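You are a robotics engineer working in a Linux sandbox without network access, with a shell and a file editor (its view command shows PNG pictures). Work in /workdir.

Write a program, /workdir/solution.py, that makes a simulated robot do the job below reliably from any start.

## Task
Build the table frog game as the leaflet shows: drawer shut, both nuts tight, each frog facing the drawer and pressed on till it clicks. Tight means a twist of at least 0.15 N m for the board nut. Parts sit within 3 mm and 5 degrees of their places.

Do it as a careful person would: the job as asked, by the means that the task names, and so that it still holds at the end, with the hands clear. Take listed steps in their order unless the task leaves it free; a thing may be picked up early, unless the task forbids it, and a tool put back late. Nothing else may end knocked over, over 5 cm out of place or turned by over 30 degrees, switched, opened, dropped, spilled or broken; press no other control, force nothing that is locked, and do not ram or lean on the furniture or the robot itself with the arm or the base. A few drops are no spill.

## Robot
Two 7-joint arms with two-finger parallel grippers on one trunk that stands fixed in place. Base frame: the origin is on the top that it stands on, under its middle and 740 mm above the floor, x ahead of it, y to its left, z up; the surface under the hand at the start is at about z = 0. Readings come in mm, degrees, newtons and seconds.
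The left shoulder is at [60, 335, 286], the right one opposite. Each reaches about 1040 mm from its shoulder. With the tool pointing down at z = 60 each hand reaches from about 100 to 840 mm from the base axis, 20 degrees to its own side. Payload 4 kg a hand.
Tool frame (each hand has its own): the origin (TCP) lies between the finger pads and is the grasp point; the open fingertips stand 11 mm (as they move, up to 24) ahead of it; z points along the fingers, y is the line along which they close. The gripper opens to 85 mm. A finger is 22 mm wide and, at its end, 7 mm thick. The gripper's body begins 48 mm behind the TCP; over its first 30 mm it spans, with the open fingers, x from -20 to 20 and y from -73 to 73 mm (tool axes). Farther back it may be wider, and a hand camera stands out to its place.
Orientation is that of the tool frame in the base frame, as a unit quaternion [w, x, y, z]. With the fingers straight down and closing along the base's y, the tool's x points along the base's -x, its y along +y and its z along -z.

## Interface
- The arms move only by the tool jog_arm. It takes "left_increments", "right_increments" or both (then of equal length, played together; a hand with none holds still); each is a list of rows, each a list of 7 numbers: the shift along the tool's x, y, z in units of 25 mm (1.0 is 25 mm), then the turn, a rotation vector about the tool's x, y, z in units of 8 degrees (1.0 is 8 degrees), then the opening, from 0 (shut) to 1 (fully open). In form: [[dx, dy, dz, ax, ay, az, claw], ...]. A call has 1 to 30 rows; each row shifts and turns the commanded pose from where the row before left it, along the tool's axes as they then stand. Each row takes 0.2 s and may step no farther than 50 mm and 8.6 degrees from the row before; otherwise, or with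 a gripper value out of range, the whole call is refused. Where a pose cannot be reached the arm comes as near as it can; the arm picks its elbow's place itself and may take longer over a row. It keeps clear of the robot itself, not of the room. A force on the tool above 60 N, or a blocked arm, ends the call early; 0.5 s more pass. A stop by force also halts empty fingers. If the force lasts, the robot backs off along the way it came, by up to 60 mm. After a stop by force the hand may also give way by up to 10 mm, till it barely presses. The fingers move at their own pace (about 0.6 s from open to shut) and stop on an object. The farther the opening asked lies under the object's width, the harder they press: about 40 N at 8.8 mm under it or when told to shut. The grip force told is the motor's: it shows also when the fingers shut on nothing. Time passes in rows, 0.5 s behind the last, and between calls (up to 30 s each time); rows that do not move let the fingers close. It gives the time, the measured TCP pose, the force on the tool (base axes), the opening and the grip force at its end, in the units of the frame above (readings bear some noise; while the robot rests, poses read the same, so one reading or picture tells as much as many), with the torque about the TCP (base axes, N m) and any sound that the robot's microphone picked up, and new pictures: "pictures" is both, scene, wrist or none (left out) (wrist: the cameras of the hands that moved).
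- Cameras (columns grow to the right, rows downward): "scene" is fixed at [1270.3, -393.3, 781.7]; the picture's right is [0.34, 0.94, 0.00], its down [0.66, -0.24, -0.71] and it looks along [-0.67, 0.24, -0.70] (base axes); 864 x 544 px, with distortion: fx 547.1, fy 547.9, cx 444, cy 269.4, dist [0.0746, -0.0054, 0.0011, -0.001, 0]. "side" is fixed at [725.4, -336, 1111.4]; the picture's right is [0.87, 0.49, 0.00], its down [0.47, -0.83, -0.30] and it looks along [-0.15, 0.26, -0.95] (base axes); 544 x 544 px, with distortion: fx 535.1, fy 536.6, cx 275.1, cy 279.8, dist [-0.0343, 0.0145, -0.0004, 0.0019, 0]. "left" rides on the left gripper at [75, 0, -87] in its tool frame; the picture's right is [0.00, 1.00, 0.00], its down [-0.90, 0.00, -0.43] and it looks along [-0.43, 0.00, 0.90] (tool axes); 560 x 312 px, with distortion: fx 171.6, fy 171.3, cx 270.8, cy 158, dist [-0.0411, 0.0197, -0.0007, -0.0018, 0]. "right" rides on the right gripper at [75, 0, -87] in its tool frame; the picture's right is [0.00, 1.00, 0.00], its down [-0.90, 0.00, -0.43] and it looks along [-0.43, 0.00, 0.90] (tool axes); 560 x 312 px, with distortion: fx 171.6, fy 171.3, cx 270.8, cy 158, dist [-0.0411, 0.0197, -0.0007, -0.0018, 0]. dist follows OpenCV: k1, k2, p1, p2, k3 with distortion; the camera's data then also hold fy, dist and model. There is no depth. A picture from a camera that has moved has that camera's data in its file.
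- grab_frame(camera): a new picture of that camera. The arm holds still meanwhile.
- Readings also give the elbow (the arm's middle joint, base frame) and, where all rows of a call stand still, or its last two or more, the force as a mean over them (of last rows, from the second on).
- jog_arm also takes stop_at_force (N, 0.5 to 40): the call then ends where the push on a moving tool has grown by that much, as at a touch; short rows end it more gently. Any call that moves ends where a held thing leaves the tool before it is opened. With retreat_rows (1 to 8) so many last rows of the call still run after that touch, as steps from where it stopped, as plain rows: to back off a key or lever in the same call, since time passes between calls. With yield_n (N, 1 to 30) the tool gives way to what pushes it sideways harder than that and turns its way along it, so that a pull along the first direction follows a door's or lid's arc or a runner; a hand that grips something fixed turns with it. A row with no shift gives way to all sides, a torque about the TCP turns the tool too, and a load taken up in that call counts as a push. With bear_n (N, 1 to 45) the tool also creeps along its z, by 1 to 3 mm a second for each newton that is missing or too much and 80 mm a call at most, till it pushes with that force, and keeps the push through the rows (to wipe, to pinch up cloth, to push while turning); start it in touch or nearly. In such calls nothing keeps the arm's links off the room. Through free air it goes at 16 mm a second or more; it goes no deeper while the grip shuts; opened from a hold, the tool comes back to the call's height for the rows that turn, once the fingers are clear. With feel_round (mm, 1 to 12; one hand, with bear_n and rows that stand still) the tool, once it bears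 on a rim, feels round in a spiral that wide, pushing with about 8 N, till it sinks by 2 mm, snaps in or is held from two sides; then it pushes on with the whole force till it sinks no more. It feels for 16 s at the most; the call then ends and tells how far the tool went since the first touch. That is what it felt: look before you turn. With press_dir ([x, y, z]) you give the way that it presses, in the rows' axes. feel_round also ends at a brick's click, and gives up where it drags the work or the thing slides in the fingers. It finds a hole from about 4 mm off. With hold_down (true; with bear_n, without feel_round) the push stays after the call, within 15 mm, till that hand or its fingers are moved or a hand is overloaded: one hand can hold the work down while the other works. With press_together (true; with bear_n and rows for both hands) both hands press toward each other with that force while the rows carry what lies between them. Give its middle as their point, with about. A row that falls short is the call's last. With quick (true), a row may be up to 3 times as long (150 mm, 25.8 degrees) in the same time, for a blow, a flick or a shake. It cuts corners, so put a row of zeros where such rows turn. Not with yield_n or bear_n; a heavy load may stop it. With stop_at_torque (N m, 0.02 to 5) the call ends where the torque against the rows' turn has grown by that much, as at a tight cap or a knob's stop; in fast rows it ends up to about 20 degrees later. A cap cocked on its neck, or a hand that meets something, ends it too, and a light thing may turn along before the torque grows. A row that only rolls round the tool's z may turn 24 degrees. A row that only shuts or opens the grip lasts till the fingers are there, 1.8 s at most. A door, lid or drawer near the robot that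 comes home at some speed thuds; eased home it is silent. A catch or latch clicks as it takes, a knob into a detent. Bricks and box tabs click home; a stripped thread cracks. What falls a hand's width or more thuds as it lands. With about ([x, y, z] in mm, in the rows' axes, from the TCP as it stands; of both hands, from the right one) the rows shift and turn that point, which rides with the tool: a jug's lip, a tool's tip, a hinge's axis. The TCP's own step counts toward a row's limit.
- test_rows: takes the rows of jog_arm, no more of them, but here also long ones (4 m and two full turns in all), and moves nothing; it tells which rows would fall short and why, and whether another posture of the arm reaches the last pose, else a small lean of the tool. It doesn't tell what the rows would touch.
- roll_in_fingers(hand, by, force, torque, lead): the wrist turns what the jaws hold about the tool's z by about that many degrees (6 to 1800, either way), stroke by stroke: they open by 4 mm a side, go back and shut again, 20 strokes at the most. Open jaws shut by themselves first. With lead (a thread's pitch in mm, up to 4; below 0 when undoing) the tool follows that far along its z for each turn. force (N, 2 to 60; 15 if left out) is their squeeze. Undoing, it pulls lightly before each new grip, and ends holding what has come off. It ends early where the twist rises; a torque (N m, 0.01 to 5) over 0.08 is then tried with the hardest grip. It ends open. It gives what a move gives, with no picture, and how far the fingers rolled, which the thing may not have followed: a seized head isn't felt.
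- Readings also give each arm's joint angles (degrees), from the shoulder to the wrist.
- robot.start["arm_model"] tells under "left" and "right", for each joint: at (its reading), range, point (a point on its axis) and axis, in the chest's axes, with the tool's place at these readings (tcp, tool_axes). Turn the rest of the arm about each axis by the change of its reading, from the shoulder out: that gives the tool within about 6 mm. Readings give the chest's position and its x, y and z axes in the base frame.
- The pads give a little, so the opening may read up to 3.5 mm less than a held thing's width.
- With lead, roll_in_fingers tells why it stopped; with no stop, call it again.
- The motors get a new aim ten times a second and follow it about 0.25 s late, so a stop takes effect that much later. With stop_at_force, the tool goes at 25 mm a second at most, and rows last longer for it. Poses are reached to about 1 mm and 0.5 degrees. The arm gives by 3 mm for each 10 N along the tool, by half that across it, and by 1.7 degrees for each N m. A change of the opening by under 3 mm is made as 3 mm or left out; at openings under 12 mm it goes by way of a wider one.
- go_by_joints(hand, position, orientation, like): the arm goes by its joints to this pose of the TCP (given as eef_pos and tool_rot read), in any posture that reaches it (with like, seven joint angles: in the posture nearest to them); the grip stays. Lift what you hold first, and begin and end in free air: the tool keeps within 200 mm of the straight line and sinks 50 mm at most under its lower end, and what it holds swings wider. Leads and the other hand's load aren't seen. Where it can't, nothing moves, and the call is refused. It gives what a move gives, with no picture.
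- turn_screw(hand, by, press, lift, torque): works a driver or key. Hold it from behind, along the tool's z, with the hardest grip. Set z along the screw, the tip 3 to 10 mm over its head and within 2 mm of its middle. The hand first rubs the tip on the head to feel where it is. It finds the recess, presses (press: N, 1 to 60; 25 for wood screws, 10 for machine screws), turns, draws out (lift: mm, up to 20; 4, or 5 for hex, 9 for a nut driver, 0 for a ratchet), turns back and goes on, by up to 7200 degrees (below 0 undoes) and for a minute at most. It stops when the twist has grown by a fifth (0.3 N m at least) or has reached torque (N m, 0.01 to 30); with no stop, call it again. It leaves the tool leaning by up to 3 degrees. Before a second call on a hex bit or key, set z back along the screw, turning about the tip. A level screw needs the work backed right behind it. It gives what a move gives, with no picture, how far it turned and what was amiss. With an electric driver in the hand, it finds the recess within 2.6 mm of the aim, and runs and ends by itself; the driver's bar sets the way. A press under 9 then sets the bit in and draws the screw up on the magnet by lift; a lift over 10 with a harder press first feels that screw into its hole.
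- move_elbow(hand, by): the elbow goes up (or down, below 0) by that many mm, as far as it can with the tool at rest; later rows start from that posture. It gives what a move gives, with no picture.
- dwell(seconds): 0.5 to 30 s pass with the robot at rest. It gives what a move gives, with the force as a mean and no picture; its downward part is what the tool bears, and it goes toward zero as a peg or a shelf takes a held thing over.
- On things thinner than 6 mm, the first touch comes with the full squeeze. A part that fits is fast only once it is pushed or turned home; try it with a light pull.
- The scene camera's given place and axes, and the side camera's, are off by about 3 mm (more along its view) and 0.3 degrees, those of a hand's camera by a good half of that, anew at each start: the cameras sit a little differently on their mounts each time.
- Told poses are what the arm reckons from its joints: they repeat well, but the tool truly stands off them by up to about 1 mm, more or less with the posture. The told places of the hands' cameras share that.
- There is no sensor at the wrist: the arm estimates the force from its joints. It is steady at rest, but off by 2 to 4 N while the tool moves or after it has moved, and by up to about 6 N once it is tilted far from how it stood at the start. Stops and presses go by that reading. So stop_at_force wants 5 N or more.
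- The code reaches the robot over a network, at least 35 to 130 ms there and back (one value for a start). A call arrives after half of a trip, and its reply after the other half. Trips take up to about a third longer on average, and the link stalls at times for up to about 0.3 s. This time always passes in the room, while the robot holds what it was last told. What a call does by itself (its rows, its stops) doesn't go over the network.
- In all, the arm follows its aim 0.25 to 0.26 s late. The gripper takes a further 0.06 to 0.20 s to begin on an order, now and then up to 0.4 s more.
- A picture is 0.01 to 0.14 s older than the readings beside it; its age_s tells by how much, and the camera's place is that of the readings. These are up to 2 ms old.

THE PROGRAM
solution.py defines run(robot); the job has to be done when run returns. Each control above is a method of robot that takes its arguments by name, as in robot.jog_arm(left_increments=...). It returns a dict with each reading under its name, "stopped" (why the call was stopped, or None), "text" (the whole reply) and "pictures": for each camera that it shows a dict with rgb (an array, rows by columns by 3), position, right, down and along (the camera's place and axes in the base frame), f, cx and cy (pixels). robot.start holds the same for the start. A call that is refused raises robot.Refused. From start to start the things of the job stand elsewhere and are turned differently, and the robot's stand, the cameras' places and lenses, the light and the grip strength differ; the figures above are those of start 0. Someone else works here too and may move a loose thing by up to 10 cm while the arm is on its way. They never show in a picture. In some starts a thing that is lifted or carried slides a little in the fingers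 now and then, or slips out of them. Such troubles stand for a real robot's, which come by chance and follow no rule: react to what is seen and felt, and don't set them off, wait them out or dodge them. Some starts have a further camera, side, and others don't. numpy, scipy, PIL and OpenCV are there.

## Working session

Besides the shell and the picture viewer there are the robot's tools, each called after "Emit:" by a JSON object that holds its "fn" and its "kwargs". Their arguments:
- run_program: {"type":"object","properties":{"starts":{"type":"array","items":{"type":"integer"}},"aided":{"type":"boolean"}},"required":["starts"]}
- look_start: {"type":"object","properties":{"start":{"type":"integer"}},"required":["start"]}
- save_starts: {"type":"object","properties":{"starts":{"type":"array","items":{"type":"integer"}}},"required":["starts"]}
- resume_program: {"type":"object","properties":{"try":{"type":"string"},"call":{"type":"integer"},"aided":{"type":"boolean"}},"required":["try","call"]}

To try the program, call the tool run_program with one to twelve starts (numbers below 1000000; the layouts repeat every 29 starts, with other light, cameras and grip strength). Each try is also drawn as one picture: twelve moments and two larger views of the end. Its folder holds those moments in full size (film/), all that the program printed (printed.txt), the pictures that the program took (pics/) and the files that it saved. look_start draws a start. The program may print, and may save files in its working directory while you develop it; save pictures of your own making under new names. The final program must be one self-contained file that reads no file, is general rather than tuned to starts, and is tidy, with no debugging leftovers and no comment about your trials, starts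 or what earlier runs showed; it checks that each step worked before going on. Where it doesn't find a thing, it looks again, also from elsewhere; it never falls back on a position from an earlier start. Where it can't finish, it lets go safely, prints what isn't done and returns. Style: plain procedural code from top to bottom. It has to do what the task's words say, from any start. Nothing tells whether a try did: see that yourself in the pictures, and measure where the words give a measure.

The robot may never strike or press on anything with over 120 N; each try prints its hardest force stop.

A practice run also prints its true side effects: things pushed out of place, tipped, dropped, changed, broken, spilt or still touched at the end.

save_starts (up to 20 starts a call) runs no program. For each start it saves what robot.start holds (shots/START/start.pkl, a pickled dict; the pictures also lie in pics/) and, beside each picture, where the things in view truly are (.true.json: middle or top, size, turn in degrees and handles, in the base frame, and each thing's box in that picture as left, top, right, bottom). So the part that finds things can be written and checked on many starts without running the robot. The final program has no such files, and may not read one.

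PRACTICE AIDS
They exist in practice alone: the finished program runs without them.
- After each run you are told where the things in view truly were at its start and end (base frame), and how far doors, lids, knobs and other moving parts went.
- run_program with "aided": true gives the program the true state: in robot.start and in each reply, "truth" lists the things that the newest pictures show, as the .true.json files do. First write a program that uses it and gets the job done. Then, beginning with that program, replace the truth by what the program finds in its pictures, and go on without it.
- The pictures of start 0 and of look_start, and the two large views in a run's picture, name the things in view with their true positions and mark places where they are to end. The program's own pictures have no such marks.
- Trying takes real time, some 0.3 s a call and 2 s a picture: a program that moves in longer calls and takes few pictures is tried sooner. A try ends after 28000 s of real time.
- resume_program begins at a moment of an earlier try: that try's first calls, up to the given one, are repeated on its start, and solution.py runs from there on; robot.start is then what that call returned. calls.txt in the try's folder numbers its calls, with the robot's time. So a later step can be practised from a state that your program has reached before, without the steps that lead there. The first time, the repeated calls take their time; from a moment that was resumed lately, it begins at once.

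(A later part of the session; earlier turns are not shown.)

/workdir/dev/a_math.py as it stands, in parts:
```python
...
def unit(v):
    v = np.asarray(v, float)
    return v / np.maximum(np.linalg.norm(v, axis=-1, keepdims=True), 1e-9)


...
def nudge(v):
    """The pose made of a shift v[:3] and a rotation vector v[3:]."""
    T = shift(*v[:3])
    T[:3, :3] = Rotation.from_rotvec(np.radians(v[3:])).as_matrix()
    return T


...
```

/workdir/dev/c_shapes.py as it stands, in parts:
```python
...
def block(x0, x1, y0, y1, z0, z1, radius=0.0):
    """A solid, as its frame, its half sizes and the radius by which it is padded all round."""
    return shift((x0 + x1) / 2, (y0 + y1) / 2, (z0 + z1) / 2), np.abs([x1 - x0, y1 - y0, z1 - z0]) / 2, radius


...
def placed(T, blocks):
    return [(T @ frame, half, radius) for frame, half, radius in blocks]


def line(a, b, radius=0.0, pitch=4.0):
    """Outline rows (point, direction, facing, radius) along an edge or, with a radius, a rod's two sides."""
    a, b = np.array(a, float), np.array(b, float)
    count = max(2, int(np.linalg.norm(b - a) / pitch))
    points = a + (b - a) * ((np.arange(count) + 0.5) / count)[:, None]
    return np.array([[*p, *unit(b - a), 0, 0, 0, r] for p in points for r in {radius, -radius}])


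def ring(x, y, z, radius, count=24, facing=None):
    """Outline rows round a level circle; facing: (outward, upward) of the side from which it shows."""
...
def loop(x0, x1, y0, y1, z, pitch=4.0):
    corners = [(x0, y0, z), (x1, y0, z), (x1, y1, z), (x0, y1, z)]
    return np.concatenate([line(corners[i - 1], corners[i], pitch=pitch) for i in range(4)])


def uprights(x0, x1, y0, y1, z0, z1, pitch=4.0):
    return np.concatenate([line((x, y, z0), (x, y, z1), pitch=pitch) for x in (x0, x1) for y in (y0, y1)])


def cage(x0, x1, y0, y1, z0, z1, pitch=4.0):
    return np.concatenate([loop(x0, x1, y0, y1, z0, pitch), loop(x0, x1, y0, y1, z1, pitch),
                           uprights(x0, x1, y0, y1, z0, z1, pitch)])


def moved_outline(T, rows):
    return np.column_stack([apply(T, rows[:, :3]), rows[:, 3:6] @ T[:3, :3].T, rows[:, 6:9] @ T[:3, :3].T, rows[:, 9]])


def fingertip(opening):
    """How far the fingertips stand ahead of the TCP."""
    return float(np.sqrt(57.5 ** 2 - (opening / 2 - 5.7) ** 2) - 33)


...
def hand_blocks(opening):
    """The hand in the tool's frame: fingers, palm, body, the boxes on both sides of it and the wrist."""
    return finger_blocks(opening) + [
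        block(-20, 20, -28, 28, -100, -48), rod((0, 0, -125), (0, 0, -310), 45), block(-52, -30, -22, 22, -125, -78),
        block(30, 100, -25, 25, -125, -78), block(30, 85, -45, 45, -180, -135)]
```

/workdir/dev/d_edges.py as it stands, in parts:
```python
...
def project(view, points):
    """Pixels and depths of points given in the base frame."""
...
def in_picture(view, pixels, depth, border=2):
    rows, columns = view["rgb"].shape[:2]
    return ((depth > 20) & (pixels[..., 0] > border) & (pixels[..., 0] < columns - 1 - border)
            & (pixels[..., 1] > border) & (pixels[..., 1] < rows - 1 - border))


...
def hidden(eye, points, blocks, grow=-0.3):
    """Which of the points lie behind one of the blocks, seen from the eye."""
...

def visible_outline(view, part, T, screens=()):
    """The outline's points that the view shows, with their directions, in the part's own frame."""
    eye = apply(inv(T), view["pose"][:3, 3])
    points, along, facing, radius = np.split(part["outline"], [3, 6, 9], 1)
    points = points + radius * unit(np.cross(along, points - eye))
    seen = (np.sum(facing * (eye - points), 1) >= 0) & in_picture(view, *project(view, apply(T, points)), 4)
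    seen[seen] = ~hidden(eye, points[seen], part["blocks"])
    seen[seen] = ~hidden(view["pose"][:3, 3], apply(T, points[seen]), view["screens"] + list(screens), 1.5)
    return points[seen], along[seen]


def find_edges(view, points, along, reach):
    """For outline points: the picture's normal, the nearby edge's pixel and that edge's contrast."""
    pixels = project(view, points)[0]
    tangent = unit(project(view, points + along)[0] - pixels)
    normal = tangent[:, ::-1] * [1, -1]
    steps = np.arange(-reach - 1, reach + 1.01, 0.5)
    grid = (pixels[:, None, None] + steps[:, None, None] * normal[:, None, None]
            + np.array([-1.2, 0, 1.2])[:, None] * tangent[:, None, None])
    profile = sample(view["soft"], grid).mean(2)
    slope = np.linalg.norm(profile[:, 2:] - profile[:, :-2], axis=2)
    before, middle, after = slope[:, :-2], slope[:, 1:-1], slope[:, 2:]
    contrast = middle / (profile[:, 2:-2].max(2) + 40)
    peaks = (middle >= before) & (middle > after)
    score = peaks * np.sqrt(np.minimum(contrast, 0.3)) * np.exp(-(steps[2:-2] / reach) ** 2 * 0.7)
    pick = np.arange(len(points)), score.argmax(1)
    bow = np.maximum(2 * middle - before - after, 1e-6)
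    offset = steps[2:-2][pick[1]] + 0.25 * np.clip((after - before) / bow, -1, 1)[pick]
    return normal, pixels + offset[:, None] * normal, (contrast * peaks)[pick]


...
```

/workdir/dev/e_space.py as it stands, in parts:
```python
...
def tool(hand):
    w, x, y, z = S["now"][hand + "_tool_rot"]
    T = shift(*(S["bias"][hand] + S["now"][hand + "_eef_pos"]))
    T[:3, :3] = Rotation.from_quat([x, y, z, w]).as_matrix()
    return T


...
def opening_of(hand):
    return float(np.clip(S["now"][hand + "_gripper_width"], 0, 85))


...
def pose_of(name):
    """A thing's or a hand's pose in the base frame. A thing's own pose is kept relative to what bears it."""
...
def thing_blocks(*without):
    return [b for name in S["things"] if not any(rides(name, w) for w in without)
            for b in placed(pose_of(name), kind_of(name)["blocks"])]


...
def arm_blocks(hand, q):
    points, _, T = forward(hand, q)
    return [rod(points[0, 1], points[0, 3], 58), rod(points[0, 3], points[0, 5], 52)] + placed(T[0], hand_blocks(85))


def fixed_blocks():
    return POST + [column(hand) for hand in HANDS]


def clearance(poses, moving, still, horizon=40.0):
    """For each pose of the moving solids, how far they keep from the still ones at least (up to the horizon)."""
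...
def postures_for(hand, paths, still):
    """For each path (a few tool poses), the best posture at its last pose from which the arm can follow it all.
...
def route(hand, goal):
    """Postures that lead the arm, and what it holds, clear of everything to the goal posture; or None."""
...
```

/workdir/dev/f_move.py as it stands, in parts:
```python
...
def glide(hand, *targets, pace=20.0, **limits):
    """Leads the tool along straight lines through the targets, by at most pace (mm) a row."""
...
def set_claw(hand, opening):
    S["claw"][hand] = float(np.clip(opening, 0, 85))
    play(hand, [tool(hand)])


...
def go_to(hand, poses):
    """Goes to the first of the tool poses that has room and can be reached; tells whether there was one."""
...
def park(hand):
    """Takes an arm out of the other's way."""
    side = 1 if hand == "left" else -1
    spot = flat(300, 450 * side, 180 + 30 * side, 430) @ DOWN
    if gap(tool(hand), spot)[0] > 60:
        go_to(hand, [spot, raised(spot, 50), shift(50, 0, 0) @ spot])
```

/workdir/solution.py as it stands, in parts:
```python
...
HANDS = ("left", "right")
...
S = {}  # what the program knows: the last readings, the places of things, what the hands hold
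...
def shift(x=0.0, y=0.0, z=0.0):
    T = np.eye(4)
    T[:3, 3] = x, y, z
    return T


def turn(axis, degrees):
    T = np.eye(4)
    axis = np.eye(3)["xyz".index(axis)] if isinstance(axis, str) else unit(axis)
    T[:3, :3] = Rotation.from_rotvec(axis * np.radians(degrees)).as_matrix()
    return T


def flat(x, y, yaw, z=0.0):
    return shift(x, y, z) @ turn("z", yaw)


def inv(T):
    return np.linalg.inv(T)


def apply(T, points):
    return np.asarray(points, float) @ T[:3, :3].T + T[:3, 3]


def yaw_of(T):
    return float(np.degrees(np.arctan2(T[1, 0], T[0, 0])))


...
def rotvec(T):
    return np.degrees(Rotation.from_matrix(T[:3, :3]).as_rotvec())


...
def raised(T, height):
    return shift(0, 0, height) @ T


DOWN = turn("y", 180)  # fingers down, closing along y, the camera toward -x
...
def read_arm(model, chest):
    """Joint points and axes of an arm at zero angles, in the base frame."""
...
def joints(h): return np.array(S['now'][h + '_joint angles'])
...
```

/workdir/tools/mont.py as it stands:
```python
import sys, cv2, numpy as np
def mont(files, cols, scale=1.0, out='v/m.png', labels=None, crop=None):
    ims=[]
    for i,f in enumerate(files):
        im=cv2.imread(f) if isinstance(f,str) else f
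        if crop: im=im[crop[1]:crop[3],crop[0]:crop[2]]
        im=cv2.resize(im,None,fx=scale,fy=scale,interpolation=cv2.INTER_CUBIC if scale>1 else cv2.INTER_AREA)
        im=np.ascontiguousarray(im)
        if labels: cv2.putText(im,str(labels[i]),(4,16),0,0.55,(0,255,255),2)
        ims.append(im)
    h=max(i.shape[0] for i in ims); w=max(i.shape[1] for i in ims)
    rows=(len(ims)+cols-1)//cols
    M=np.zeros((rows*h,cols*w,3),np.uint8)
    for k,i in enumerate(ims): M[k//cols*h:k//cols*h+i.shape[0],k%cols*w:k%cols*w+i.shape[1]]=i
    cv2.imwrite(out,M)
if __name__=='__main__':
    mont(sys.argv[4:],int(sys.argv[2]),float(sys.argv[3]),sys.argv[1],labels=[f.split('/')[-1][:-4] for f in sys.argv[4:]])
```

```bash
cd /workdir && cat > dev/c_parts.py <<'EOF'


# ---------------------------------------------------------------- the parts
# Each has its origin in the middle of its foot, x along its width and its front toward -y.

SIDES = (-1, 1)


def grips(point, width, closing, leans, gape=16.0, roll=0.0, cost=0.0, final=True):
    """Grips with the pads' ends round a point, closing along the part's y turned by closing degrees."""
    return [{"pose": shift(*point) @ turn("z", closing) @ turn("y", roll) @ turn("z", half) @ DOWN @ turn("y", lean)
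             @ shift(0, 0, 9 - fingertip(width)), "width": width, "gape": min(85, width + gape), "final": final,
             "cost": cost + 0.1 * abs(lean) + 0.004 * lean ** 2} for half in (0, 180) for lean in leans]


def cabinet_model():
    outline = [line((-95, -75, 62), (95, -75, 62)), line((-81, -63, 62), (81, -63, 62)), loop(-95, 95, 51, 75, 80),
               line((-81, -75, 52), (81, -75, 52)), line((-81, -63, 52), (81, -63, 52)), line((-95, -75, 12), (95, -75, 12)),
               loop(-90.6, 90.6, 58.5, 67.5, 80), loop(-95, 95, -75, 75, 0, 8), uprights(-95, 95, -75, 75, 0, 62)]
    blocks = [block(-95, 95, -75, -63, 52, 62), block(-95, 95, 51, 75, 0, 80), block(-95, 95, -75, 75, 0, 12)]
    for s in SIDES:
        outline += [line((95 * s, -75, 62), (95 * s, 51, 62)), line((81 * s, -63, 62), (81 * s, 51, 62)),
                    line((81 * s, -75, 12), (81 * s, -75, 52)), line((81 * s, -75, 12), (81 * s, 51, 12), pitch=8),
                    line((88 * s, -42, 63), (88 * s, -42, 75), 3, 3), line((95 * s, 51, 62), (95 * s, 51, 80))]
        blocks += [block(81 * s, 95 * s, -75, 75, 0, 62), block(85.5 * s, 90.5 * s, -44.5, -39.5, 62, 76)]
    return {"outline": np.concatenate(outline), "blocks": blocks, "grips": grips((0, 63, 68), 24, 0, (0, -15, 15, -30, 30))}


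def drawer_model():
    outline = [cage(-88, 88, -58, -50, 0, 38), line((-80, 76, 36), (80, 76, 36)), line((-80, 76, 0), (80, 76, 0), pitch=8),
               loop(-73.4, 73.4, -35.3, 69.3, 36), line((0, -76, 19), (0, -66, 19), 8.7, 3)]
    blocks = [block(-88, 88, -58, -50, 0, 38), block(-80, 80, -50, -35.3, 0, 36), block(-80, 80, 69.3, 76, 0, 36),
              block(-80, 80, -50, 76, 0, 5), block(-8, 8, -76, -58, 11, 27)]
    leans = (0, -20, 20, -35, 35, -50, 50)
    held = []
    for s in SIDES:
        outline += [line((80 * s, -50, 36), (80 * s, 76, 36)), line((80 * s, 76, 0), (80 * s, 76, 36)),
                    line((80 * s, -50, 0), (80 * s, 76, 0), pitch=8)]
        outline += [loop(a * s, b * s, c, d, 34, 3) for a, b in ((18.5, 22.6), (29.5, 33.5)) for c, d in ((-35.3, -29.3), (63.3, 69.3))]
        blocks += [block(73.4 * s, 80 * s, -50, 76, 0, 36)]
        held += grips((26 * s, -43.65, 23), 28.7, 0, leans) + grips((26 * s, 69.65, 23), 12.7, 0, leans, cost=2, final=False)
        held += [grip for y in (0, 30) for grip in grips((76.7 * s, y, 23), 6.6, 90, leans, 20, cost=2 + y / 10, final=False)]
    return {"outline": np.concatenate(outline), "blocks": blocks, "grips": held}


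def board_model():
    outline = [cage(-95, 95, -62.5, 62.5, 0, 8), ring(0, -27.5, 8, 17), ring(0, -27.5, 8, 12.5)]
    outline += [line((x, 32.5, 9), (x, 32.5, 14), 3, 2) for x in (-60, 0, 60)]
    blocks = [block(-95, 95, -62.5, 62.5, 0, 8)] + [block(x - 2.5, x + 2.5, 30, 35, 8, 15) for x in (-60, 0, 60)]
    held = grips((0, -27.5, 23), 52, 90, (0, -15, 15, -30, 30, -42, 42))
    for s in SIDES:
        outline += [ring(88 * s, -29.5, 8, 3.5, 12), ring(52 * s, -23.5, 8, 15), ring(52 * s, -23.5, 8, 10.5),
                    loop(18 * s, 26 * s, -39.5, -32.3, 37), loop(18 * s, 26 * s, -22.7, -15.5, 37),
                    uprights(18 * s, 26 * s, -39.5, -15.5, 8, 37)]
        blocks += [block(18 * s, 26 * s, -39.5, -15.5, 8, 37)]
        held += grips((22 * s, -27.5, 23), 24, 0, (0, -15, 15, -30, 30), cost=8)
    return {"outline": np.concatenate(outline), "blocks": blocks, "grips": held}


def holder_model():
    rails = [(y + s * half, y + s * (half + 6)) for y, half in ((-50, 3.5), (0, 3.5), (50, 4.7)) for s in SIDES]
    return {"outline": np.concatenate([cage(-60, 60, -70, 70, 0, 10)] + [loop(-60, 60, *rail, 22, 6) for rail in rails]),
            "blocks": [block(-60, 60, -70, 70, 0, 10)] + [block(-60, 60, *rail, 10, 22) for rail in rails]}


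def divider_model():
    leans = (0, -15, 15, -30, 30)
    rolled = [{**grip, "pose": shift(0, 0, 27) @ turn("x", roll) @ shift(0, 0, -27) @ grip["pose"]}
              for grip in grips((0, 0, 32), 6, 0, (0,), 10, cost=10) for roll in (-13, 13)]
    return {"outline": cage(-51.5, 51.5, -3, 3, 0, 31, 3), "blocks": [block(-51.5, 51.5, -3, 3, 0, 31)],
            "grips": grips((0, 0, 25), 6, 0, leans, 12) + rolled}


def backboard_model():
    return {"outline": np.concatenate([cage(-90, 90, -4, 4, 0, 128)]), "blocks": [block(-90, 90, -4, 4, 0, 128)],
            "grips": grips((0, 0, 112), 8, 0, (0, -15, 15, -30, 30))}


def wheel_model():
    """The wheel lies on two of its four blades."""
    blades = [shift(0, 0, 12.7) @ turn("x", angle) for angle in (45, 135)]
    outline = [moved_outline(T, cage(-16, 16, -16, 16, -2, 2, 3)) for T in blades]
    outline += [line((17 * s, 0, 12.7), (28 * s, 0, 12.7), 3, 2) for s in SIDES]
    outline += [moved_outline(shift(0, 0, 12.7) @ turn("y", 90 * s), ring(0, 0, 29, 3, 10, (-1, 0))) for s in SIDES]
    blocks = [b for T in blades for b in placed(T, [block(-16, 16, -16, 16, -2, 2)])] + [block(-29, 29, -2.5, 2.5, 10.2, 15.2)]
    return {"outline": np.concatenate(outline), "blocks": blocks,
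            "grips": grips((0, 0, 11.5), 25.4, 0, (0,)) + grips((0, 0, 15), 58, 90, (0, -15, 15, -30, 30), cost=2)}


def nut_model():
    outline = [ring(0, 0, 13, 12.8), ring(0, 0, 13, 3, 12), line((0, 0, 1), (0, 0, 12), 12.8, 2), ring(0, 0, 0, 12.8, 24, (1, 0))]
    upright = [grip for closing in range(0, 180, 30) for grip in grips((0, 0, 12), 25.5, closing, (0,))]
    leaning = [grip for closing in range(0, 180, 30) for grip in grips((0, 0, 14), 25.5, closing, (-20, 20, -35, 35), final=False)]
    return {"outline": np.concatenate(outline), "blocks": [block(-4, 4, -4, 4, 4, 4, 8.8)], "grips": upright + leaning}


def frog_model(radius, height):
    return {"outline": ring(0, 0, 0, radius), "blocks": [block(-radius, radius, -radius, radius, 0, height)]}


def leaflet_model():
    """A folded card that stands like a tent."""
    front, back = shift(0, -96, 0) @ turn("x", -26.8), shift(0, 96, 0) @ turn("x", 12.3)
    return {"outline": moved_outline(front, cage(-210, 210, 0, 0.1, 0, 297, 8)),
            "blocks": placed(front, [block(-212, 212, -3, 3, 0, 299)]) + placed(back, [block(-212, 212, -3, 3, 0, 273)])}


KINDS = {"cabinet": cabinet_model(), "drawer": drawer_model(), "board": board_model(), "holder": holder_model(),
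         "divider": divider_model(), "backboard": backboard_model(), "wheel": wheel_model(), "nut": nut_model(),
         "big frog": frog_model(23, 56), "small frog": frog_model(16, 43), "leaflet": leaflet_model()}
EOF
cat > dev/x_dbg.py <<'EOF'


import pickle, time, sys, os
np.set_printoptions(precision=2, suppress=True, linewidth=170)
def P(T):
    return '[%.1f %.1f %.1f | yaw %.1f tilt %.1f]' % (*T[:3, 3], yaw_of(T), np.degrees(np.arccos(min(1, abs(T[2, 2])))))
def D(T):
    return '[%.2f %.2f %.2f | %.2f %.2f %.2f]' % (*T[:3, 3], *rotvec(T))
TRUE_KIND = {'frog game cabinet': 'cabinet', 'lane drawer': 'drawer', 'lane divider': 'divider', 'painted backboard': 'backboard', 'hole board': 'board', 'mill wheel': 'wheel', 'board nut': 'nut', 'big brass frog': 'big frog', 'small brass frog': 'small frog', 'leaflet': 'leaflet', 'board holder': 'holder'}
def things_from_truth(truth):
    S['things'] = {}
    count = {}
    for t in truth:
        k = TRUE_KIND[t['name']]; count[k] = count.get(k, 0) + 1
        name = k + ' %d' % count[k] if k in ('divider', 'nut', 'small frog') else k
        T = flat(*t['centre'][:2], t['yaw'], 10 if k in ('divider', 'backboard') else 0)
        S['things'][name] = {'kind': k, 'on': None, 'pose': T, 'true': t}
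    if 'holder' not in S['things']:
        S['things']['holder'] = {'kind': 'holder', 'on': None, 'pose': pose_of('backboard') @ shift(0, -50, -10)}
def save_view(name, view):
    pickle.dump({k: v for k, v in view.items() if k != 'soft'}, open(name + '.pkl', 'wb'))
EOF
cat > dev/g_see.py <<'EOF'


# ---------------------------------------------------------------- looking

MOUNT = np.array([[0, -0.9023, -0.4311, 75], [1, 0, 0, 0], [0, -0.4311, 0.9023, -87], [0, 0, 0, 1]])


def make_view(camera, picture):
    """A picture with its camera's pose and lens, and the parts of the robot that hide things in it."""
    pose = shift(*picture["position"])
    pose[:3, :3] = Rotation.from_matrix(np.column_stack([picture["right"], picture["down"], picture["along"]])).as_matrix()
    view = {"camera": camera, "rgb": picture["rgb"], "soft": cv2.GaussianBlur(np.float32(picture["rgb"]), (0, 0), 0.6),
            "K": np.array([[picture["f"], 0, picture["cx"]], [0, picture.get("fy", picture["f"]), picture["cy"]], [0, 0, 1]]),
            "dist": np.array(picture.get("dist", np.zeros(5)), float), "pose": pose, "screens": fixed_blocks()}
    if camera in HANDS:
        view["tool"] = pose @ inv(MOUNT)
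        view["pose"] = pose @ S["mount"][camera]
        view["screens"] += placed(view["tool"], hand_blocks(opening_of(camera))[:11])
        S["bias"][camera] = view["tool"][:3, 3] - S["now"][camera + "_eef_pos"]
    view["screens"] += [b for hand in HANDS if hand != camera for b in arm_blocks(hand, joints(hand))]
    return view


def look(camera):
    return make_view(camera, S["robot"].grab_frame(camera=camera)["pictures"][camera])


def aimed(point, distance, heading, slant, roll=0.0):
    """The tool pose whose camera looks at a point from that distance, toward the heading and slanting by so much."""
    camera = shift(*point) @ turn("z", heading - 90) @ turn("x", 180 + slant) @ turn("z", roll) @ shift(0, 0, -distance)
    return camera @ inv(MOUNT)


def begin(robot):
    S.update(robot=robot, now=robot.start, things={}, bias={hand: np.zeros(3) for hand in HANDS},
             mount={hand: np.eye(4) for hand in HANDS}, claw={hand: 85.0 for hand in HANDS},
             arm={hand: read_arm(robot.start["arm_model"][hand], np.array(robot.start["chest position"])) for hand in HANDS})
EOF
cat > tools/build.py <<'EOF'
import sys,glob
LIB=['a_math','b_kin','c_shapes','c_parts','d_edges','e_space','f_move','g_see','h_find','i_handle','j_job']
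import os
def source(*tails):
    return ''.join(open(f'/workdir/dev/{f}.py').read() for f in LIB+list(tails) if os.path.exists(f'/workdir/dev/{f}.py'))
if __name__=='__main__':
    open('/workdir/solution.py','w').write(source(*sys.argv[1:]))
EOF
cat > tools/lib.py <<'EOF'
import sys,pickle,glob,os,json
sys.path.insert(0,'/workdir/tools')
from mont import mont
import build
exec(compile(build.source('x_dbg'),'/tmp/lib_src.py','exec')); open('/tmp/lib_src.py','w').write(build.source('x_dbg'))
class Fake:
    class Refused(Exception): pass
def true_things(s):
    out={}
    for f in sorted(glob.glob(f'/workdir/shots/{s}/pics/*.true.json')):
        for t in json.load(open(f))['things']: out[(t['name'],tuple(t['centre']))]=t
    return list(out.values())
def load_start(s):
    r=Fake(); r.start=pickle.load(open(f'/workdir/shots/{s}/start.pkl','rb')); begin(r); things_from_truth(true_things(s)); return r
def rundir(run):
    a=str(run).split('_'); return glob.glob('/workdir/runs/%03d_start%s'%(int(a[0]),a[1] if len(a)>1 else '*'))[0]
def V(run,n):
    v=pickle.load(open(rundir(run)+f'/{n}.pkl','rb')); v['soft']=cv2.GaussianBlur(np.float32(v['rgb']),(0,0),0.6); return v
def names(run,pre): return [os.path.basename(f)[:-4] for f in sorted(glob.glob(rundir(run)+f'/{pre}*.pkl'))]
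def draw(v,items=(),s=2,crop=None,pad=25,blocks=()):
    im=cv2.resize(v['rgb'][...,::-1],None,fx=s,fy=s,interpolation=cv2.INTER_CUBIC); allp=[]
    for it in items:
        part,T=it[:2]
        p,a=visible_outline(v,part,T,it[2] if len(it)>2 else ())
        if not len(p): continue
        uv=project(v,apply(T,p))[0]; allp.append(uv)
        for q in uv: cv2.circle(im,(int((q[0]+.5)*s*16-8),int((q[1]+.5)*s*16-8)),14,(255,0,255),-1,cv2.LINE_AA,4)
    for fr,hf,r in blocks:
        hf=hf+r; o=cage(-hf[0],hf[0],-hf[1],hf[1],-hf[2],hf[2],1.5); uv,d=project(v,apply(fr,o[:,:3]))
        for q in uv[d>10]: cv2.circle(im,(int((q[0]+.5)*s),int((q[1]+.5)*s)),0,(0,255,0),-1)
    if isinstance(crop,str) and allp:
        a=np.vstack(allp); crop=[*np.maximum(a.min(0)-pad,0).astype(int),*(a.max(0)+pad).astype(int)]
    if crop is not None and not isinstance(crop,str): im=im[int(max(0,crop[1])*s):int(crop[3]*s),int(max(0,crop[0])*s):int(crop[2]*s)]
    return im
EOF
cat > /tmp/t1.py <<'EOF'
exec(open('/workdir/tools/lib.py').read())
load_start(16)
for n in S['things']: print(n,P(pose_of(n)),S['things'][n].get('true',{}).get('tilt'))
T=aimed((400,0,0),200,0,25.5); print(D(T),T[:3,:3])
t=time.time(); still=thing_blocks('right')+POST+[TABLE]; print(len(still),time.time()-t)
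poses=[flat(x,0,180,60)@DOWN for x in np.linspace(200,800,100)]
t=time.time(); c=clearance(poses,hand_blocks(30),still); print(time.time()-t,c[::5])
t=time.time(); Q,c=postures_for('right',[[p,raised(p,100)] for p in poses],still); print(time.time()-t,c[::10],Q[::20])
for i in (0,50,99):
  Q,c=postures_for('right',[[raised(poses[i],120)]],still)
  t=time.time(); w=route('right',Q[0]); print(time.time()-t,w)
EOF
python3 /tmp/t1.py; python3 - <<'EOF'
import json,glob
for s in (13,16,27):
    print(s,[(t['name'][:9],t['centre'],t['yaw'],t['tilt']) for t in json.load(open(f'/workdir/shots/{s}/pics/000_scene.true.json'))['things'] if 'brass' in t['name']])
EOF
```

```text
cabinet [458.0 -9.0 0.0 | yaw 1.0 tilt 0.0] 0
drawer [906.0 -42.0 0.0 | yaw -143.0 tilt 0.0] 0
divider 1 [703.0 -142.0 10.0 | yaw 16.0 tilt 0.0] 0
divider 2 [689.0 -94.0 10.0 | yaw 16.0 tilt 0.0] 0
backboard [675.0 -46.0 10.0 | yaw 16.0 tilt 0.0] 0
board [237.0 18.0 0.0 | yaw 4.0 tilt 0.0] 0
wheel [346.0 -146.0 0.0 | yaw -97.0 tilt 0.0] 0
nut 1 [184.0 -212.0 0.0 | yaw -21.0 tilt 0.0] 0
nut 2 [66.0 116.0 0.0 | yaw -75.0 tilt 0.0] 0
big frog [63.0 -93.0 0.0 | yaw 11.0 tilt 0.0] 0
small frog 1 [248.0 -127.0 0.0 | yaw 10.0 tilt 0.0] 102
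small frog 2 [98.0 171.0 0.0 | yaw -67.0 tilt 0.0] 102
leaflet [479.0 243.0 0.0 | yaw -7.0 tilt 0.0] 0
holder [689.0 -94.0 0.0 | yaw 16.0 tilt 0.0] 0
[334.38 -0.00 67.49 | -162.44 -0.00 -77.55] [[ 0.63  0.    0.78]
 [ 0.   -1.    0.  ]
 [ 0.78  0.   -0.63]]
44 0.00011754035949707031
0.01142120361328125 [  2.24  -0.74  -0.74  14.22  26.71  -0.08  -6.4    0.74   0.98   1.22   1.45  -5.87  -0.61  -3.81 -12.16 -19.79 -14.78 -17.99 -15.37  -6.86]
0.09859585762023926 [ 9.35  7.55  8.09  8.87  9.93 11.32 13.17 15.71 38.47   inf] [[ 66.7   18.02  -0.12 115.51   0.05  46.47 -66.85]
 [ 51.36  24.81  -0.11 104.29   0.06  50.9  -51.5 ]
 [ 40.57  34.23  -0.09  87.26   0.06  58.51 -40.67]
 [ 33.06  46.59  -0.05  63.02   0.04  70.4  -33.11]
 [ 27.73  69.47   0.16  13.9   -0.16  96.62 -27.69]]
0.01583576202392578 [array([ 66.87,  16.02,   0.09, 113.67,  -0.03,  50.31, -66.76])]
0.014434576034545898 [array([ 36.52,  38.75,  -0.01,  74.57,   0.  ,  66.68, -36.53])]
0.01295924186706543 [array([0., 0., 0., 0., 0., 0., 0.])]
13 [('big brass', [132.0, -68.0, 28.0], 13.0, 0), ('small bra', [144.0, 125.0, 14.0], -99.0, 102), ('small bra', [342.0, -134.0, 14.0], 76.0, 102)]
16 [('big brass', [63.0, -93.0, 28.0], 11.0, 0), ('small bra', [248.0, -127.0, 14.0], 10.0, 102), ('small bra', [98.0, 171.0, 14.0], -67.0, 102)]
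27 [('big brass', [144.0, -123.0, 28.0], 7.0, 0), ('small bra', [226.0, -90.0, 14.0], -50.0, 102), ('small bra', [533.0, -122.0, 14.0], -169.0, 102)]
```

```bash
cd /workdir && python3 - <<'EOF'
s=open('dev/g_see.py').read()
i=s.index('def aimed'); j=s.index('def begin')
s=s[:i]+'''def aimed(point, distance, yaw, lean=0.0):
    """The tool pose, turned by yaw and leaning toward its camera, from which that looks at a point so far off."""
    R = turn("z", yaw) @ DOWN @ turn("y", lean)
    return shift(*point) @ R @ shift(*-distance * MOUNT[:3, 2] - MOUNT[:3, 3])


'''+s[j:]
open('dev/g_see.py','w').write(s)
EOF
cat > dev/t1.py <<'EOF'
def run(robot):
    begin(robot); things_from_truth(robot.start['truth'])
    park('left')
    h='right'
    F=pose_of('big frog')
    G=F@shift(0,0,3+fingertip(46))@turn('z',90)@DOWN
    print(go_to(h,[raised(G,110),raised(G@turn('z',180),110)]))
    save_view('pre',look(h))
    G=shift(*G[:3,3]); G[:3,:3]=tool(h)[:3,:3]
    set_claw(h,66)
    print(glide(h,G,stop_at_force=8)); set_claw(h,0); print(S['now']['text'])
    put('big frog',F,h); save_view('held',look(h))
    glide(h,raised(tool(h),150)); print(S['now'][h+'_ft_force'])
    # show to the left camera
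    for k,yaw in enumerate((180,90,0)):
        print(go_to(h,[flat(420,-60,yaw+1*(yaw==0)*20,260)@DOWN]))
        if k==0: print(go_to('left',[aimed((420,-60,300),330,-90,-55),aimed((420,-60,300),330,-90,-45)]))
        v=look('left'); v['other']=tool(h); v['opening']=opening_of(h); save_view('hand%d'%k,v)
    park('left')
    N=flat(450,-290,0); rel=inv(S['things']['big frog']['pose'])
    print(go_to(h,[raised(N@rel,60)]))
    print(glide(h,raised(N@rel,-1),stop_at_force=6)); put('big frog',pose_of('big frog')); print(P(pose_of('big frog')))
    set_claw(h,85); glide(h,raised(tool(h),110))
    for name,c in (('b',(450,-290,28)),('s',S['things']['small frog 2']['true']['centre']),('t',S['things']['small frog 1']['true']['centre'])):
        k=0
        for yaw,lean in [(y,l) for y in (0,60,120,180,240,300) for l in (-30,)]+[(0,20),(90,20),(200,0)]:
            if name!='b' and k>=0 and (yaw,lean) in ((60,-30),(180,-30),(300,-30)): continue
            if go_to(h,[aimed(c,d,yaw,lean) for d in (110,125,140,160,180)]):
                save_view('%s%d'%(name,k),look(h)); k+=1
            else: print('no',name,yaw,lean)
    print(S['now']['t'])
EOF
python3 tools/build.py x_dbg t1
```

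```text
(no output)
```

Emit:
{"fn": "run_program", "kwargs": {"starts": [27], "aided": true}}

```text
start 27: the program crashed; ended at 148 s after 53 calls; force stops 0; side effects: none; picture: runs/008_start27/film.png
truly, at the start (base frame, mm): frog game cabinet middle [509.0, 19.0, 40.0], turned -2.0 degrees; lane drawer middle [818.0, -245.0, 19.0], turned 138.0 degrees; lane divider middle [740.0, -82.0, 26.0], turned 11.0 degrees; lane divider middle [731.0, -33.0, 26.0], turned 11.0 degrees; painted backboard middle [721.0, 16.0, 74.0], turned 11.0 degrees; hole board middle [276.0, 54.0, 19.0], turned -11.0 degrees; mill wheel middle [436.0, -136.0, 13.0], turned 15.0 degrees; board nut middle [131.0, -252.0, 7.0], turned -98.0 degrees; board nut middle [420.0, -213.0, 7.0], turned -53.0 degrees; big brass frog middle [144.0, -123.0, 28.0], turned 7.0 degrees; small brass frog middle [226.0, -90.0, 14.0], turned -50.0 degrees; small brass frog middle [533.0, -122.0, 14.0], turned -169.0 degrees; leaflet middle [554.0, 262.0, 133.0], turned 2.0 degrees; board holder middle [731.0, -33.0, 11.0], turned 11.0 degrees
truly, at the end (base frame, mm): frog game cabinet middle [509.0, 19.0, 40.0], turned -2.0 degrees; lane drawer middle [818.0, -245.0, 19.0], turned 138.0 degrees; lane divider middle [740.0, -82.0, 26.0], turned 11.0 degrees; lane divider middle [731.0, -33.0, 26.0], turned 11.0 degrees; painted backboard middle [721.0, 16.0, 74.0], turned 11.0 degrees; hole board middle [276.0, 54.0, 19.0], turned -11.0 degrees; mill wheel middle [436.0, -136.0, 13.0], turned 15.0 degrees; board nut middle [131.0, -252.0, 7.0], turned -98.0 degrees; board nut middle [420.0, -213.0, 7.0], turned -53.0 degrees; big brass frog middle [452.0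, -290.0, 28.0], turned -1.0 degrees; small brass frog middle [226.0, -90.0, 14.0], turned -50.0 degrees; small brass frog middle [533.0, -122.0, 14.0], turned -169.0 degrees; board holder middle [731.0, -33.0, 11.0], turned 11.0 degrees; leaflet middle [554.0, 262.0, 133.0], turned 2.0 degrees
True
None
t: 26.4
left_eef_pos: [300.2, 449.6, 430.1]
left_tool_rot: [-0.002, 0.966, 0.257, -0.001]
left_ft_force: [1.4, -0.9, -1.6]
left_mean force: [1.38, -0.87, -1.55]
left_torque: [0.04, 0.19, -0.01]
left_gripper_width: 85.1
left_grip_force: 0.1
left_joint angles: [-20.3, -6.2, 5.2, 89.7, 0.9, 96.5, -4.3]
left_elbow: [16.0, 320.0, 704.0]
right_eef_pos: [144.9, -121.0, 35.2]
right_tool_rot: [0.0, 0.662, 0.749, 0.0]
right_ft_force: [-0.7, -2.8, 2.8]
right_mean force: [-0.74, -2.26, 2.97]
right_torque: [0.19, -0.1, 0.07]
right_gripper_width: 35.6
right_grip_force: 37.0
right_joint angles: [20.0, 68.8, -85.9, 145.2, 80.6, 70.4, -65.8]
right_elbow: [429.9, -206.9, 444.0]
right joints allow a turn about the tool's z of: [130.0, -250.0]
chest position: [-0.0, -0.1, 285.7]
chest axes: [[1.0, 0.0, 0.0], [0.0, 1.0, 0.0], [0.0, 0.0, 1.0]]
[0.2, 1.2, -3.3]
True
True
True
True
True
stopped in row 4 (right hand): the force on the tool changed by as much as was asked; the commanded pose now lies on the row's line, as far along as the tool got
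[450.1 -290.0 0.1 | yaw -0.1 tilt 0.2]
no b 0 -30
no s 0 -30
no s 240 -30
no s 0 20
no t 0 -30
Traceback (most recent call last):
  File "solution.py", line 850, in run
    if go_to(h,[aimed(c,d,yaw,lean) for d in (110,125,140,160,180)]):
       ~~~~~^^^^^^^^^^^^^^^^^^^^^^^^^^^^^^^^^^^^^^^^^^^^^^^^^^^^^^^^
  File "solution.py", line 755, in go_to
    travel(hand, Q[cost.argmin()])
    ~~~~~~^^^^^^^^^^^^^^^^^^^^^^^^
  File "solution.py", line 743, in travel
    raise Trouble(f"no free way for the {hand} arm")
<run_path>.Trouble: no free way for the right arm
```

```bash
cd /workdir && cat > /tmp/t2.py <<'EOF'
exec(open('/workdir/tools/lib.py').read())
ims=[]
def crop(v,c,half=48,s=5):
    uv,d=project(v,np.array(c,float)); u,w=uv.round().astype(int)
    im=np.pad(v['rgb'],((100,100),(100,100),(0,0)))[w+100-half:w+100+half,u+100-half:u+100+half,::-1]
    im=cv2.resize(im,None,fx=s,fy=s,interpolation=cv2.INTER_CUBIC)
    return np.ascontiguousarray((255*(im[::-1,::-1]/255.)**0.8).astype(np.uint8)),d
ns=names(8,'b')
for n in ns:
    im,d=crop(V(8,n),(452,-290,28)); ims.append(im); print(n,d,V(8,n)['pose'][:3,3]-[452,-290,0])
mont(ims,4,1,'/workdir/v/m.png',labels=ns)
print(names(8,'s'),names(8,'t'))
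EOF
python3 /tmp/t2.py
```

```text
b0 161.16768189543245 [ -68.3 -115.2  117.7]
b1 159.44551539083628 [  64.1 -114.9  118.1]
b2 157.7476949061272 [129.9  -0.9 117.5]
b3 158.8759148092407 [ 63.7 114.  118.5]
b4 160.66090583710567 [-68.3 114.4 117.8]
b5 159.6508622603168 [-17.6  -0.4 186.7]
b6 159.59393509420656 [ -2.7 -16.  186.8]
b7 158.35651300734725 [ 62.5  23.5 171.6]
['s0', 's1', 's2'] []
```

View /workdir/v/m.png

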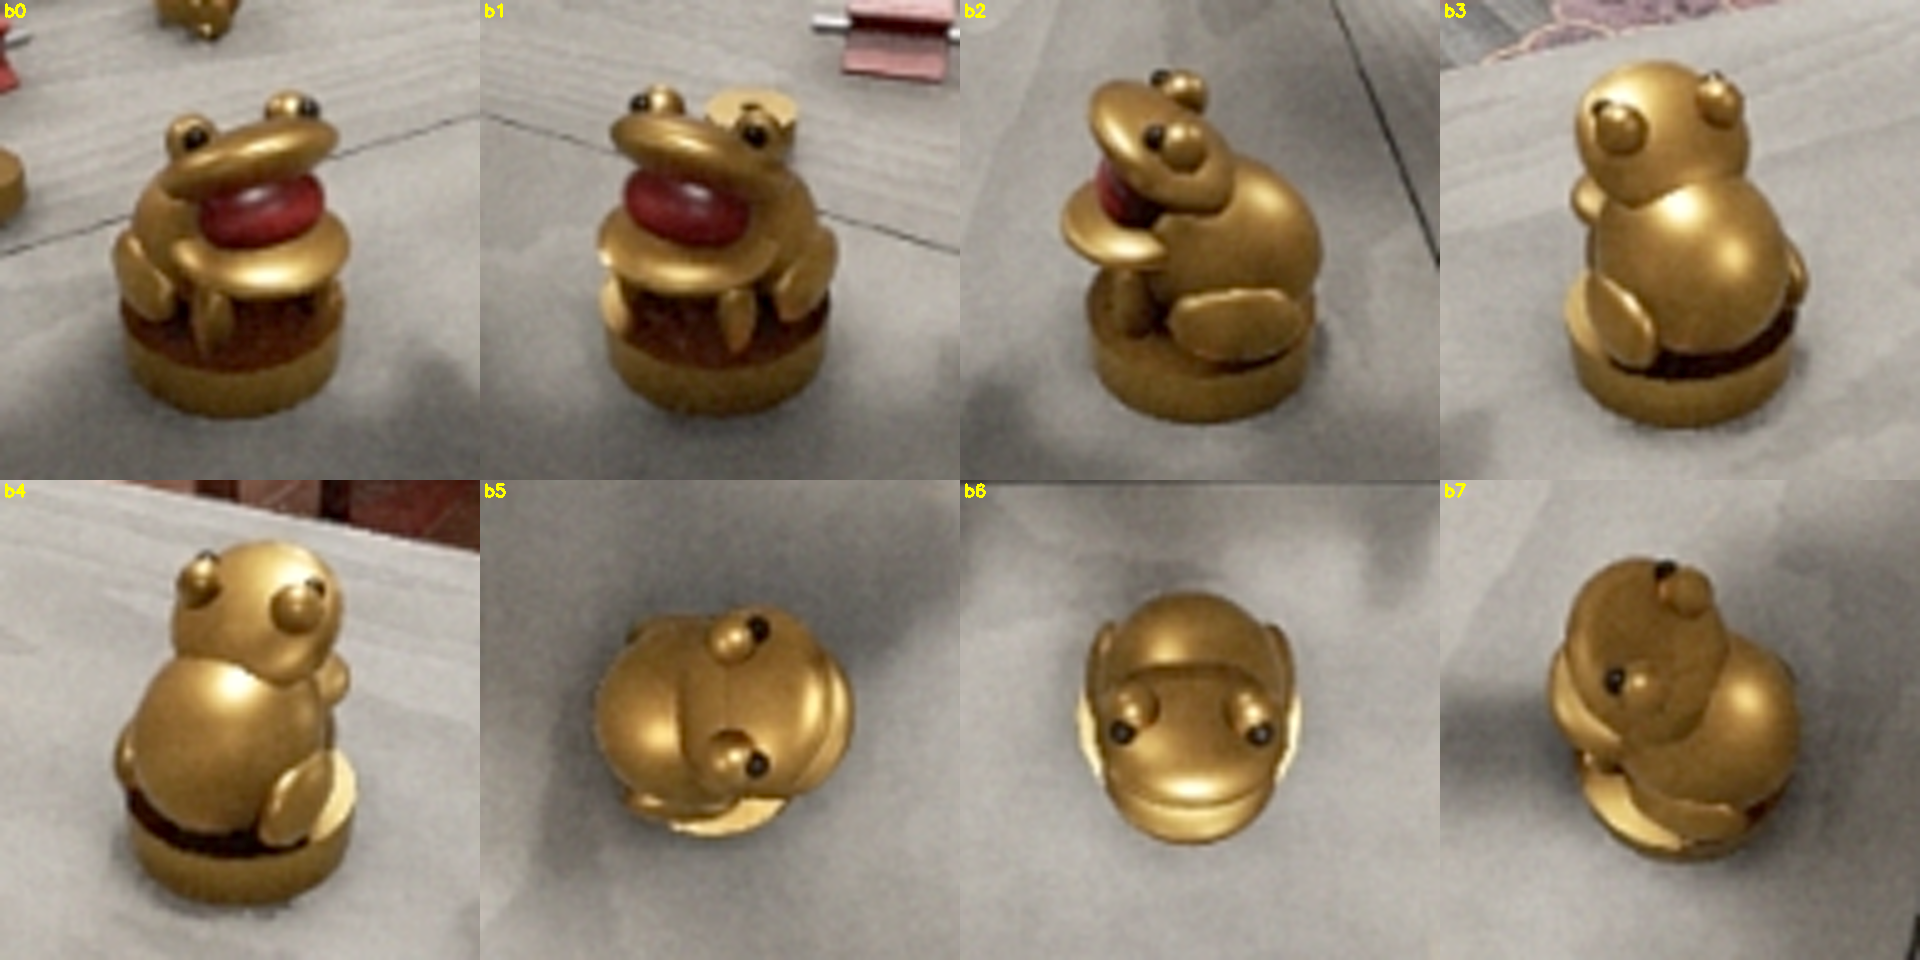

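```bash
cd /workdir && python3 - <<'EOF'
s=open('dev/d_edges.py').read()
i=s.index('def visible_outline'); j=s.index('def find_edges')
s=s[:i]+'''def rim(egg, eye):
    """Outline rows round an ellipsoid (the unit ball's image under a 4 x 4 map) as the eye sees it."""
    eye = apply(inv(egg), eye)
    u = unit(np.cross(eye, [0.3, 0.5, 0.81]))
    circle = ring(0, 0, 0, 1, int(8 + np.linalg.norm(egg[:3, :3])))[:, :6].reshape(-1, 2, 3)[..., :2] @ [u, np.cross(unit(eye), u)]
    points = apply(egg, eye / (eye @ eye) + circle[:, 0] * np.sqrt(max(0, 1 - 1 / (eye @ eye))))
    return np.column_stack([points, unit(circle[:, 1] @ egg[:3, :3].T), np.zeros((len(points), 4))])


def behind_eggs(eye, points, eggs):
    covered = np.zeros(len(points), bool)
    for back in map(inv, eggs):
        start, way = apply(back, eye), (points - eye) @ back[:3, :3].T
        nearest = np.minimum(-(way @ start) / np.sum(way ** 2, 1), 1)
        covered |= np.linalg.norm(start + nearest[:, None] * way, axis=1) < 0.98
    return covered


def visible_outline(view, part, T, screens=()):
    """The outline's points that the view shows, with their directions, in the part's own frame."""
    eye = apply(inv(T), view["pose"][:3, 3])
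    rows = np.concatenate([part["outline"]] + [rim(egg, eye) for egg in part.get("eggs", [])[1:]])
    points, along, facing, radius = np.split(rows, [3, 6, 9], 1)
    points = points + radius * unit(np.cross(along, points - eye))
    seen = (np.sum(facing * (eye - points), 1) >= 0) & in_picture(view, *project(view, apply(T, points)), 4)
    seen[seen] = ~(behind_eggs(eye, points[seen], part["eggs"]) if "eggs" in part else hidden(eye, points[seen], part["blocks"]))
    seen[seen] = ~hidden(view["pose"][:3, 3], apply(T, points[seen]), view["screens"] + list(screens), 1.5)
    return points[seen], along[seen]


'''+s[j:]
open('dev/d_edges.py','w').write(s)
EOF
cat > /tmp/t3.py <<'EOF'
exec(open('/workdir/tools/lib.py').read())
vs=[V(8,n) for n in names(8,'b')]
def egg(x,y,z,a,b,c,t=0): return shift(x,y,z)@turn('x',t)@np.diag([a,b,c,1.])
def model(d):
    globals().update(d)
    eggs=[egg(0,0,H/2,R,R,H/2),egg(0,By,Bz,Ba,Bb,Bc,Bt),egg(0,Ly,Lz,La,Lb,Lc,Lt),egg(0,Uy,Uz,Ua,Ub,Uc,Ut),egg(0,Ty,Tz,Ta,Tb,Tc)]
    for s in (1,-1): eggs+=[egg(s*Hx,Hy,Hz,Ha,Hb,Hc),egg(s*Ex,Ey,Ez,Er,Er,Er),egg(s*Px,Py,Pz,Pr,Pr,Pr),egg(s*Fx,Fy,Fz,Fa,Fa,Fc)]
    o=np.vstack([ring(0,0,0,R,36,(1,0)),ring(0,0,H,R,36,(0,1)),line((0,0,1),(0,0,H-1),R,pitch=(H-2)/4.5)])
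    return {'outline':o,'eggs':eggs,'blocks':[]}
d0=dict(R=23,H=12,By=5,Bz=27,Ba=17,Bb=19,Bc=16,Bt=0,Ly=-12,Lz=31,La=16,Lb=14,Lc=4,Lt=0,Uy=-8,Uz=46,Ua=16,Ub=15,Uc=5,Ut=-30,Ty=-11,Tz=37,Ta=12,Tb=9,Tc=6,Hx=17,Hy=7,Hz=19,Ha=5,Hb=13,Hc=8,Ex=9.5,Ey=-5,Ez=52,Er=4.2,Px=10.5,Py=-8,Pz=53.5,Pr=2,Fx=10,Fy=-12,Fz=20,Fa=3.5,Fc=9)
def fit(d0,vs,T0,reaches,dsp=2.,fixed=('R',)):
    nm=[k for k in d0 if k not in fixed]; nd=len(nm); nv=len(vs)
    sp=np.concatenate([[dsp*(5 if k.endswith('t') else 1) for k in nm],[3,3,3],[2,2,2,.3,.3,.3],np.tile([.2]*3,nv)]); x=np.zeros(len(sp))
    def dims(x): return {**d0,**{k:d0[k]+x[i] for i,k in enumerate(nm)}}
    def vw(x,j):
        v=dict(vs[j]); v['pose']=v['pose']@nudge(x[nd+3:nd+9])@shift(*x[nd+9+3*j:nd+12+3*j]); return v,T0@flat(*x[nd:nd+3])
    def allpts(part,eye):
        rows=[part['outline']]
        for e in part['eggs'][1:]:
            ey=apply(inv(e),eye); u=unit(np.cross(ey,[.3,.5,.81])); c=ring(0,0,0,1,28)[:,:6].reshape(-1,2,3)[...,:2]@[u,np.cross(unit(ey),u)]
            p=apply(e,ey/(ey@ey)+c[:,0]*np.sqrt(1-1/(ey@ey))); rows.append(np.column_stack([p,unit(c[:,1]@e[:3,:3].T),np.zeros((28,4))]))
        o=np.vstack(rows); return o[:,:3]+o[:,9:]*unit(np.cross(o[:,3:6],o[:,:3]-eye)),o
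    for reach in reaches:
        part=model(dims(x)); alts=[model(dims(x+.01*np.eye(len(x))[i])) for i in range(nd)]; Hs=np.diag(sp**-2.); g=-x/sp**2; tot=[]
        for j in range(nv):
            v,T=vw(x,j); eye=apply(inv(T),v['pose'][:3,3]); p,o=allpts(part,eye)
            ok=(np.sum(o[:,6:9]*(eye-p),1)>=0)&~behind_eggs(eye,p,part['eggs'])
            n,t,c=find_edges(v,apply(T,p[ok]),o[ok,3:6]@T[:3,:3].T,reach); uv=project(v,apply(T,p[ok]))[0]
            J=np.zeros((ok.sum(),len(x)))
            for i in range(nd): J[:,i]=((project(v,apply(T,allpts(alts[i],eye)[0][ok]))[0]-uv)*n).sum(1)/.01
            for i in [*range(nd,nd+9),*range(nd+9+3*j,nd+12+3*j)]:
                v2,T2=vw(x+.01*np.eye(len(x))[i],j); J[:,i]=((project(v2,apply(T2,p[ok]))[0]-uv)*n).sum(1)/.01
            m=((t-uv)*n).sum(1); w=np.clip((c-.03)/.07,0,1)/(1+(m/(.45*reach))**2)**2
            Hs+=J.T@(J*w[:,None]); g+=J.T@(w*m); tot.append(m[c>.06])
        x=x+np.linalg.solve(Hs,g)
    tot=np.concatenate(tot); print('inl %.2f med %.2f'%((abs(tot)<.8).mean(),np.median(abs(tot))),x[nd:nd+9])
    print(','.join('%s=%.1f'%kv for kv in dims(x).items()))
    return dims(x),[vw(x,j) for j in range(nv)]
d,r=fit(d0,vs,flat(452,-290,-1),[4,4,3,3,2,2,2,1.5,1.5])
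d,r=fit(d,vs,flat(452,-290,-1),[3,3,2,2,2,1.5,1.5,1.5,1.5])
pickle.dump(d,open('/tmp/frog.pkl','wb'))
mont([draw(v,[(model(d),T)],5,crop='auto',pad=8)[::-1,::-1] for v,T in r],4,1,'/workdir/v/m.png')
EOF
python3 /tmp/t3.py
```

```text
inl 0.80 med 0.29 [-0.71  1.11  0.2  -0.24 -1.21 -2.61  0.08  0.05  0.09]
R=23.0,H=12.2,By=2.3,Bz=24.9,Ba=18.6,Bb=20.5,Bc=16.7,Bt=-8.8,Ly=-11.9,Lz=30.8,La=16.2,Lb=14.4,Lc=5.5,Lt=0.0,Uy=-8.6,Uz=44.8,Ua=15.7,Ub=15.8,Uc=4.9,Ut=-35.6,Ty=-10.8,Tz=38.2,Ta=12.1,Tb=8.2,Tc=7.0,Hx=16.6,Hy=6.5,Hz=18.6,Ha=4.2,Hb=11.4,Hc=8.5,Ex=10.4,Ey=-5.3,Ez=50.4,Er=4.3,Px=10.9,Py=-7.4,Pz=53.2,Pr=2.0,Fx=10.8,Fy=-11.9,Fz=20.0,Fa=3.8,Fc=8.9
inl 0.82 med 0.28 [-0.73  1.12  0.22 -0.2  -0.81 -2.7   0.2   0.03 -0.01]
R=23.0,H=12.2,By=1.7,Bz=24.7,Ba=18.7,Bb=21.1,Bc=17.1,Bt=-8.0,Ly=-11.9,Lz=30.8,La=16.1,Lb=14.4,Lc=6.6,Lt=1.9,Uy=-9.8,Uz=43.8,Ua=15.6,Ub=17.0,Uc=4.4,Ut=-29.0,Ty=-10.8,Tz=38.4,Ta=12.0,Tb=8.1,Tc=7.2,Hx=16.6,Hy=6.6,Hz=18.4,Ha=4.2,Hb=11.2,Hc=8.9,Ex=11.6,Ey=-5.7,Ez=49.4,Er=4.3,Px=11.0,Py=-7.4,Pz=53.4,Pr=2.0,Fx=10.8,Fy=-12.0,Fz=20.1,Fa=3.9,Fc=9.0
```

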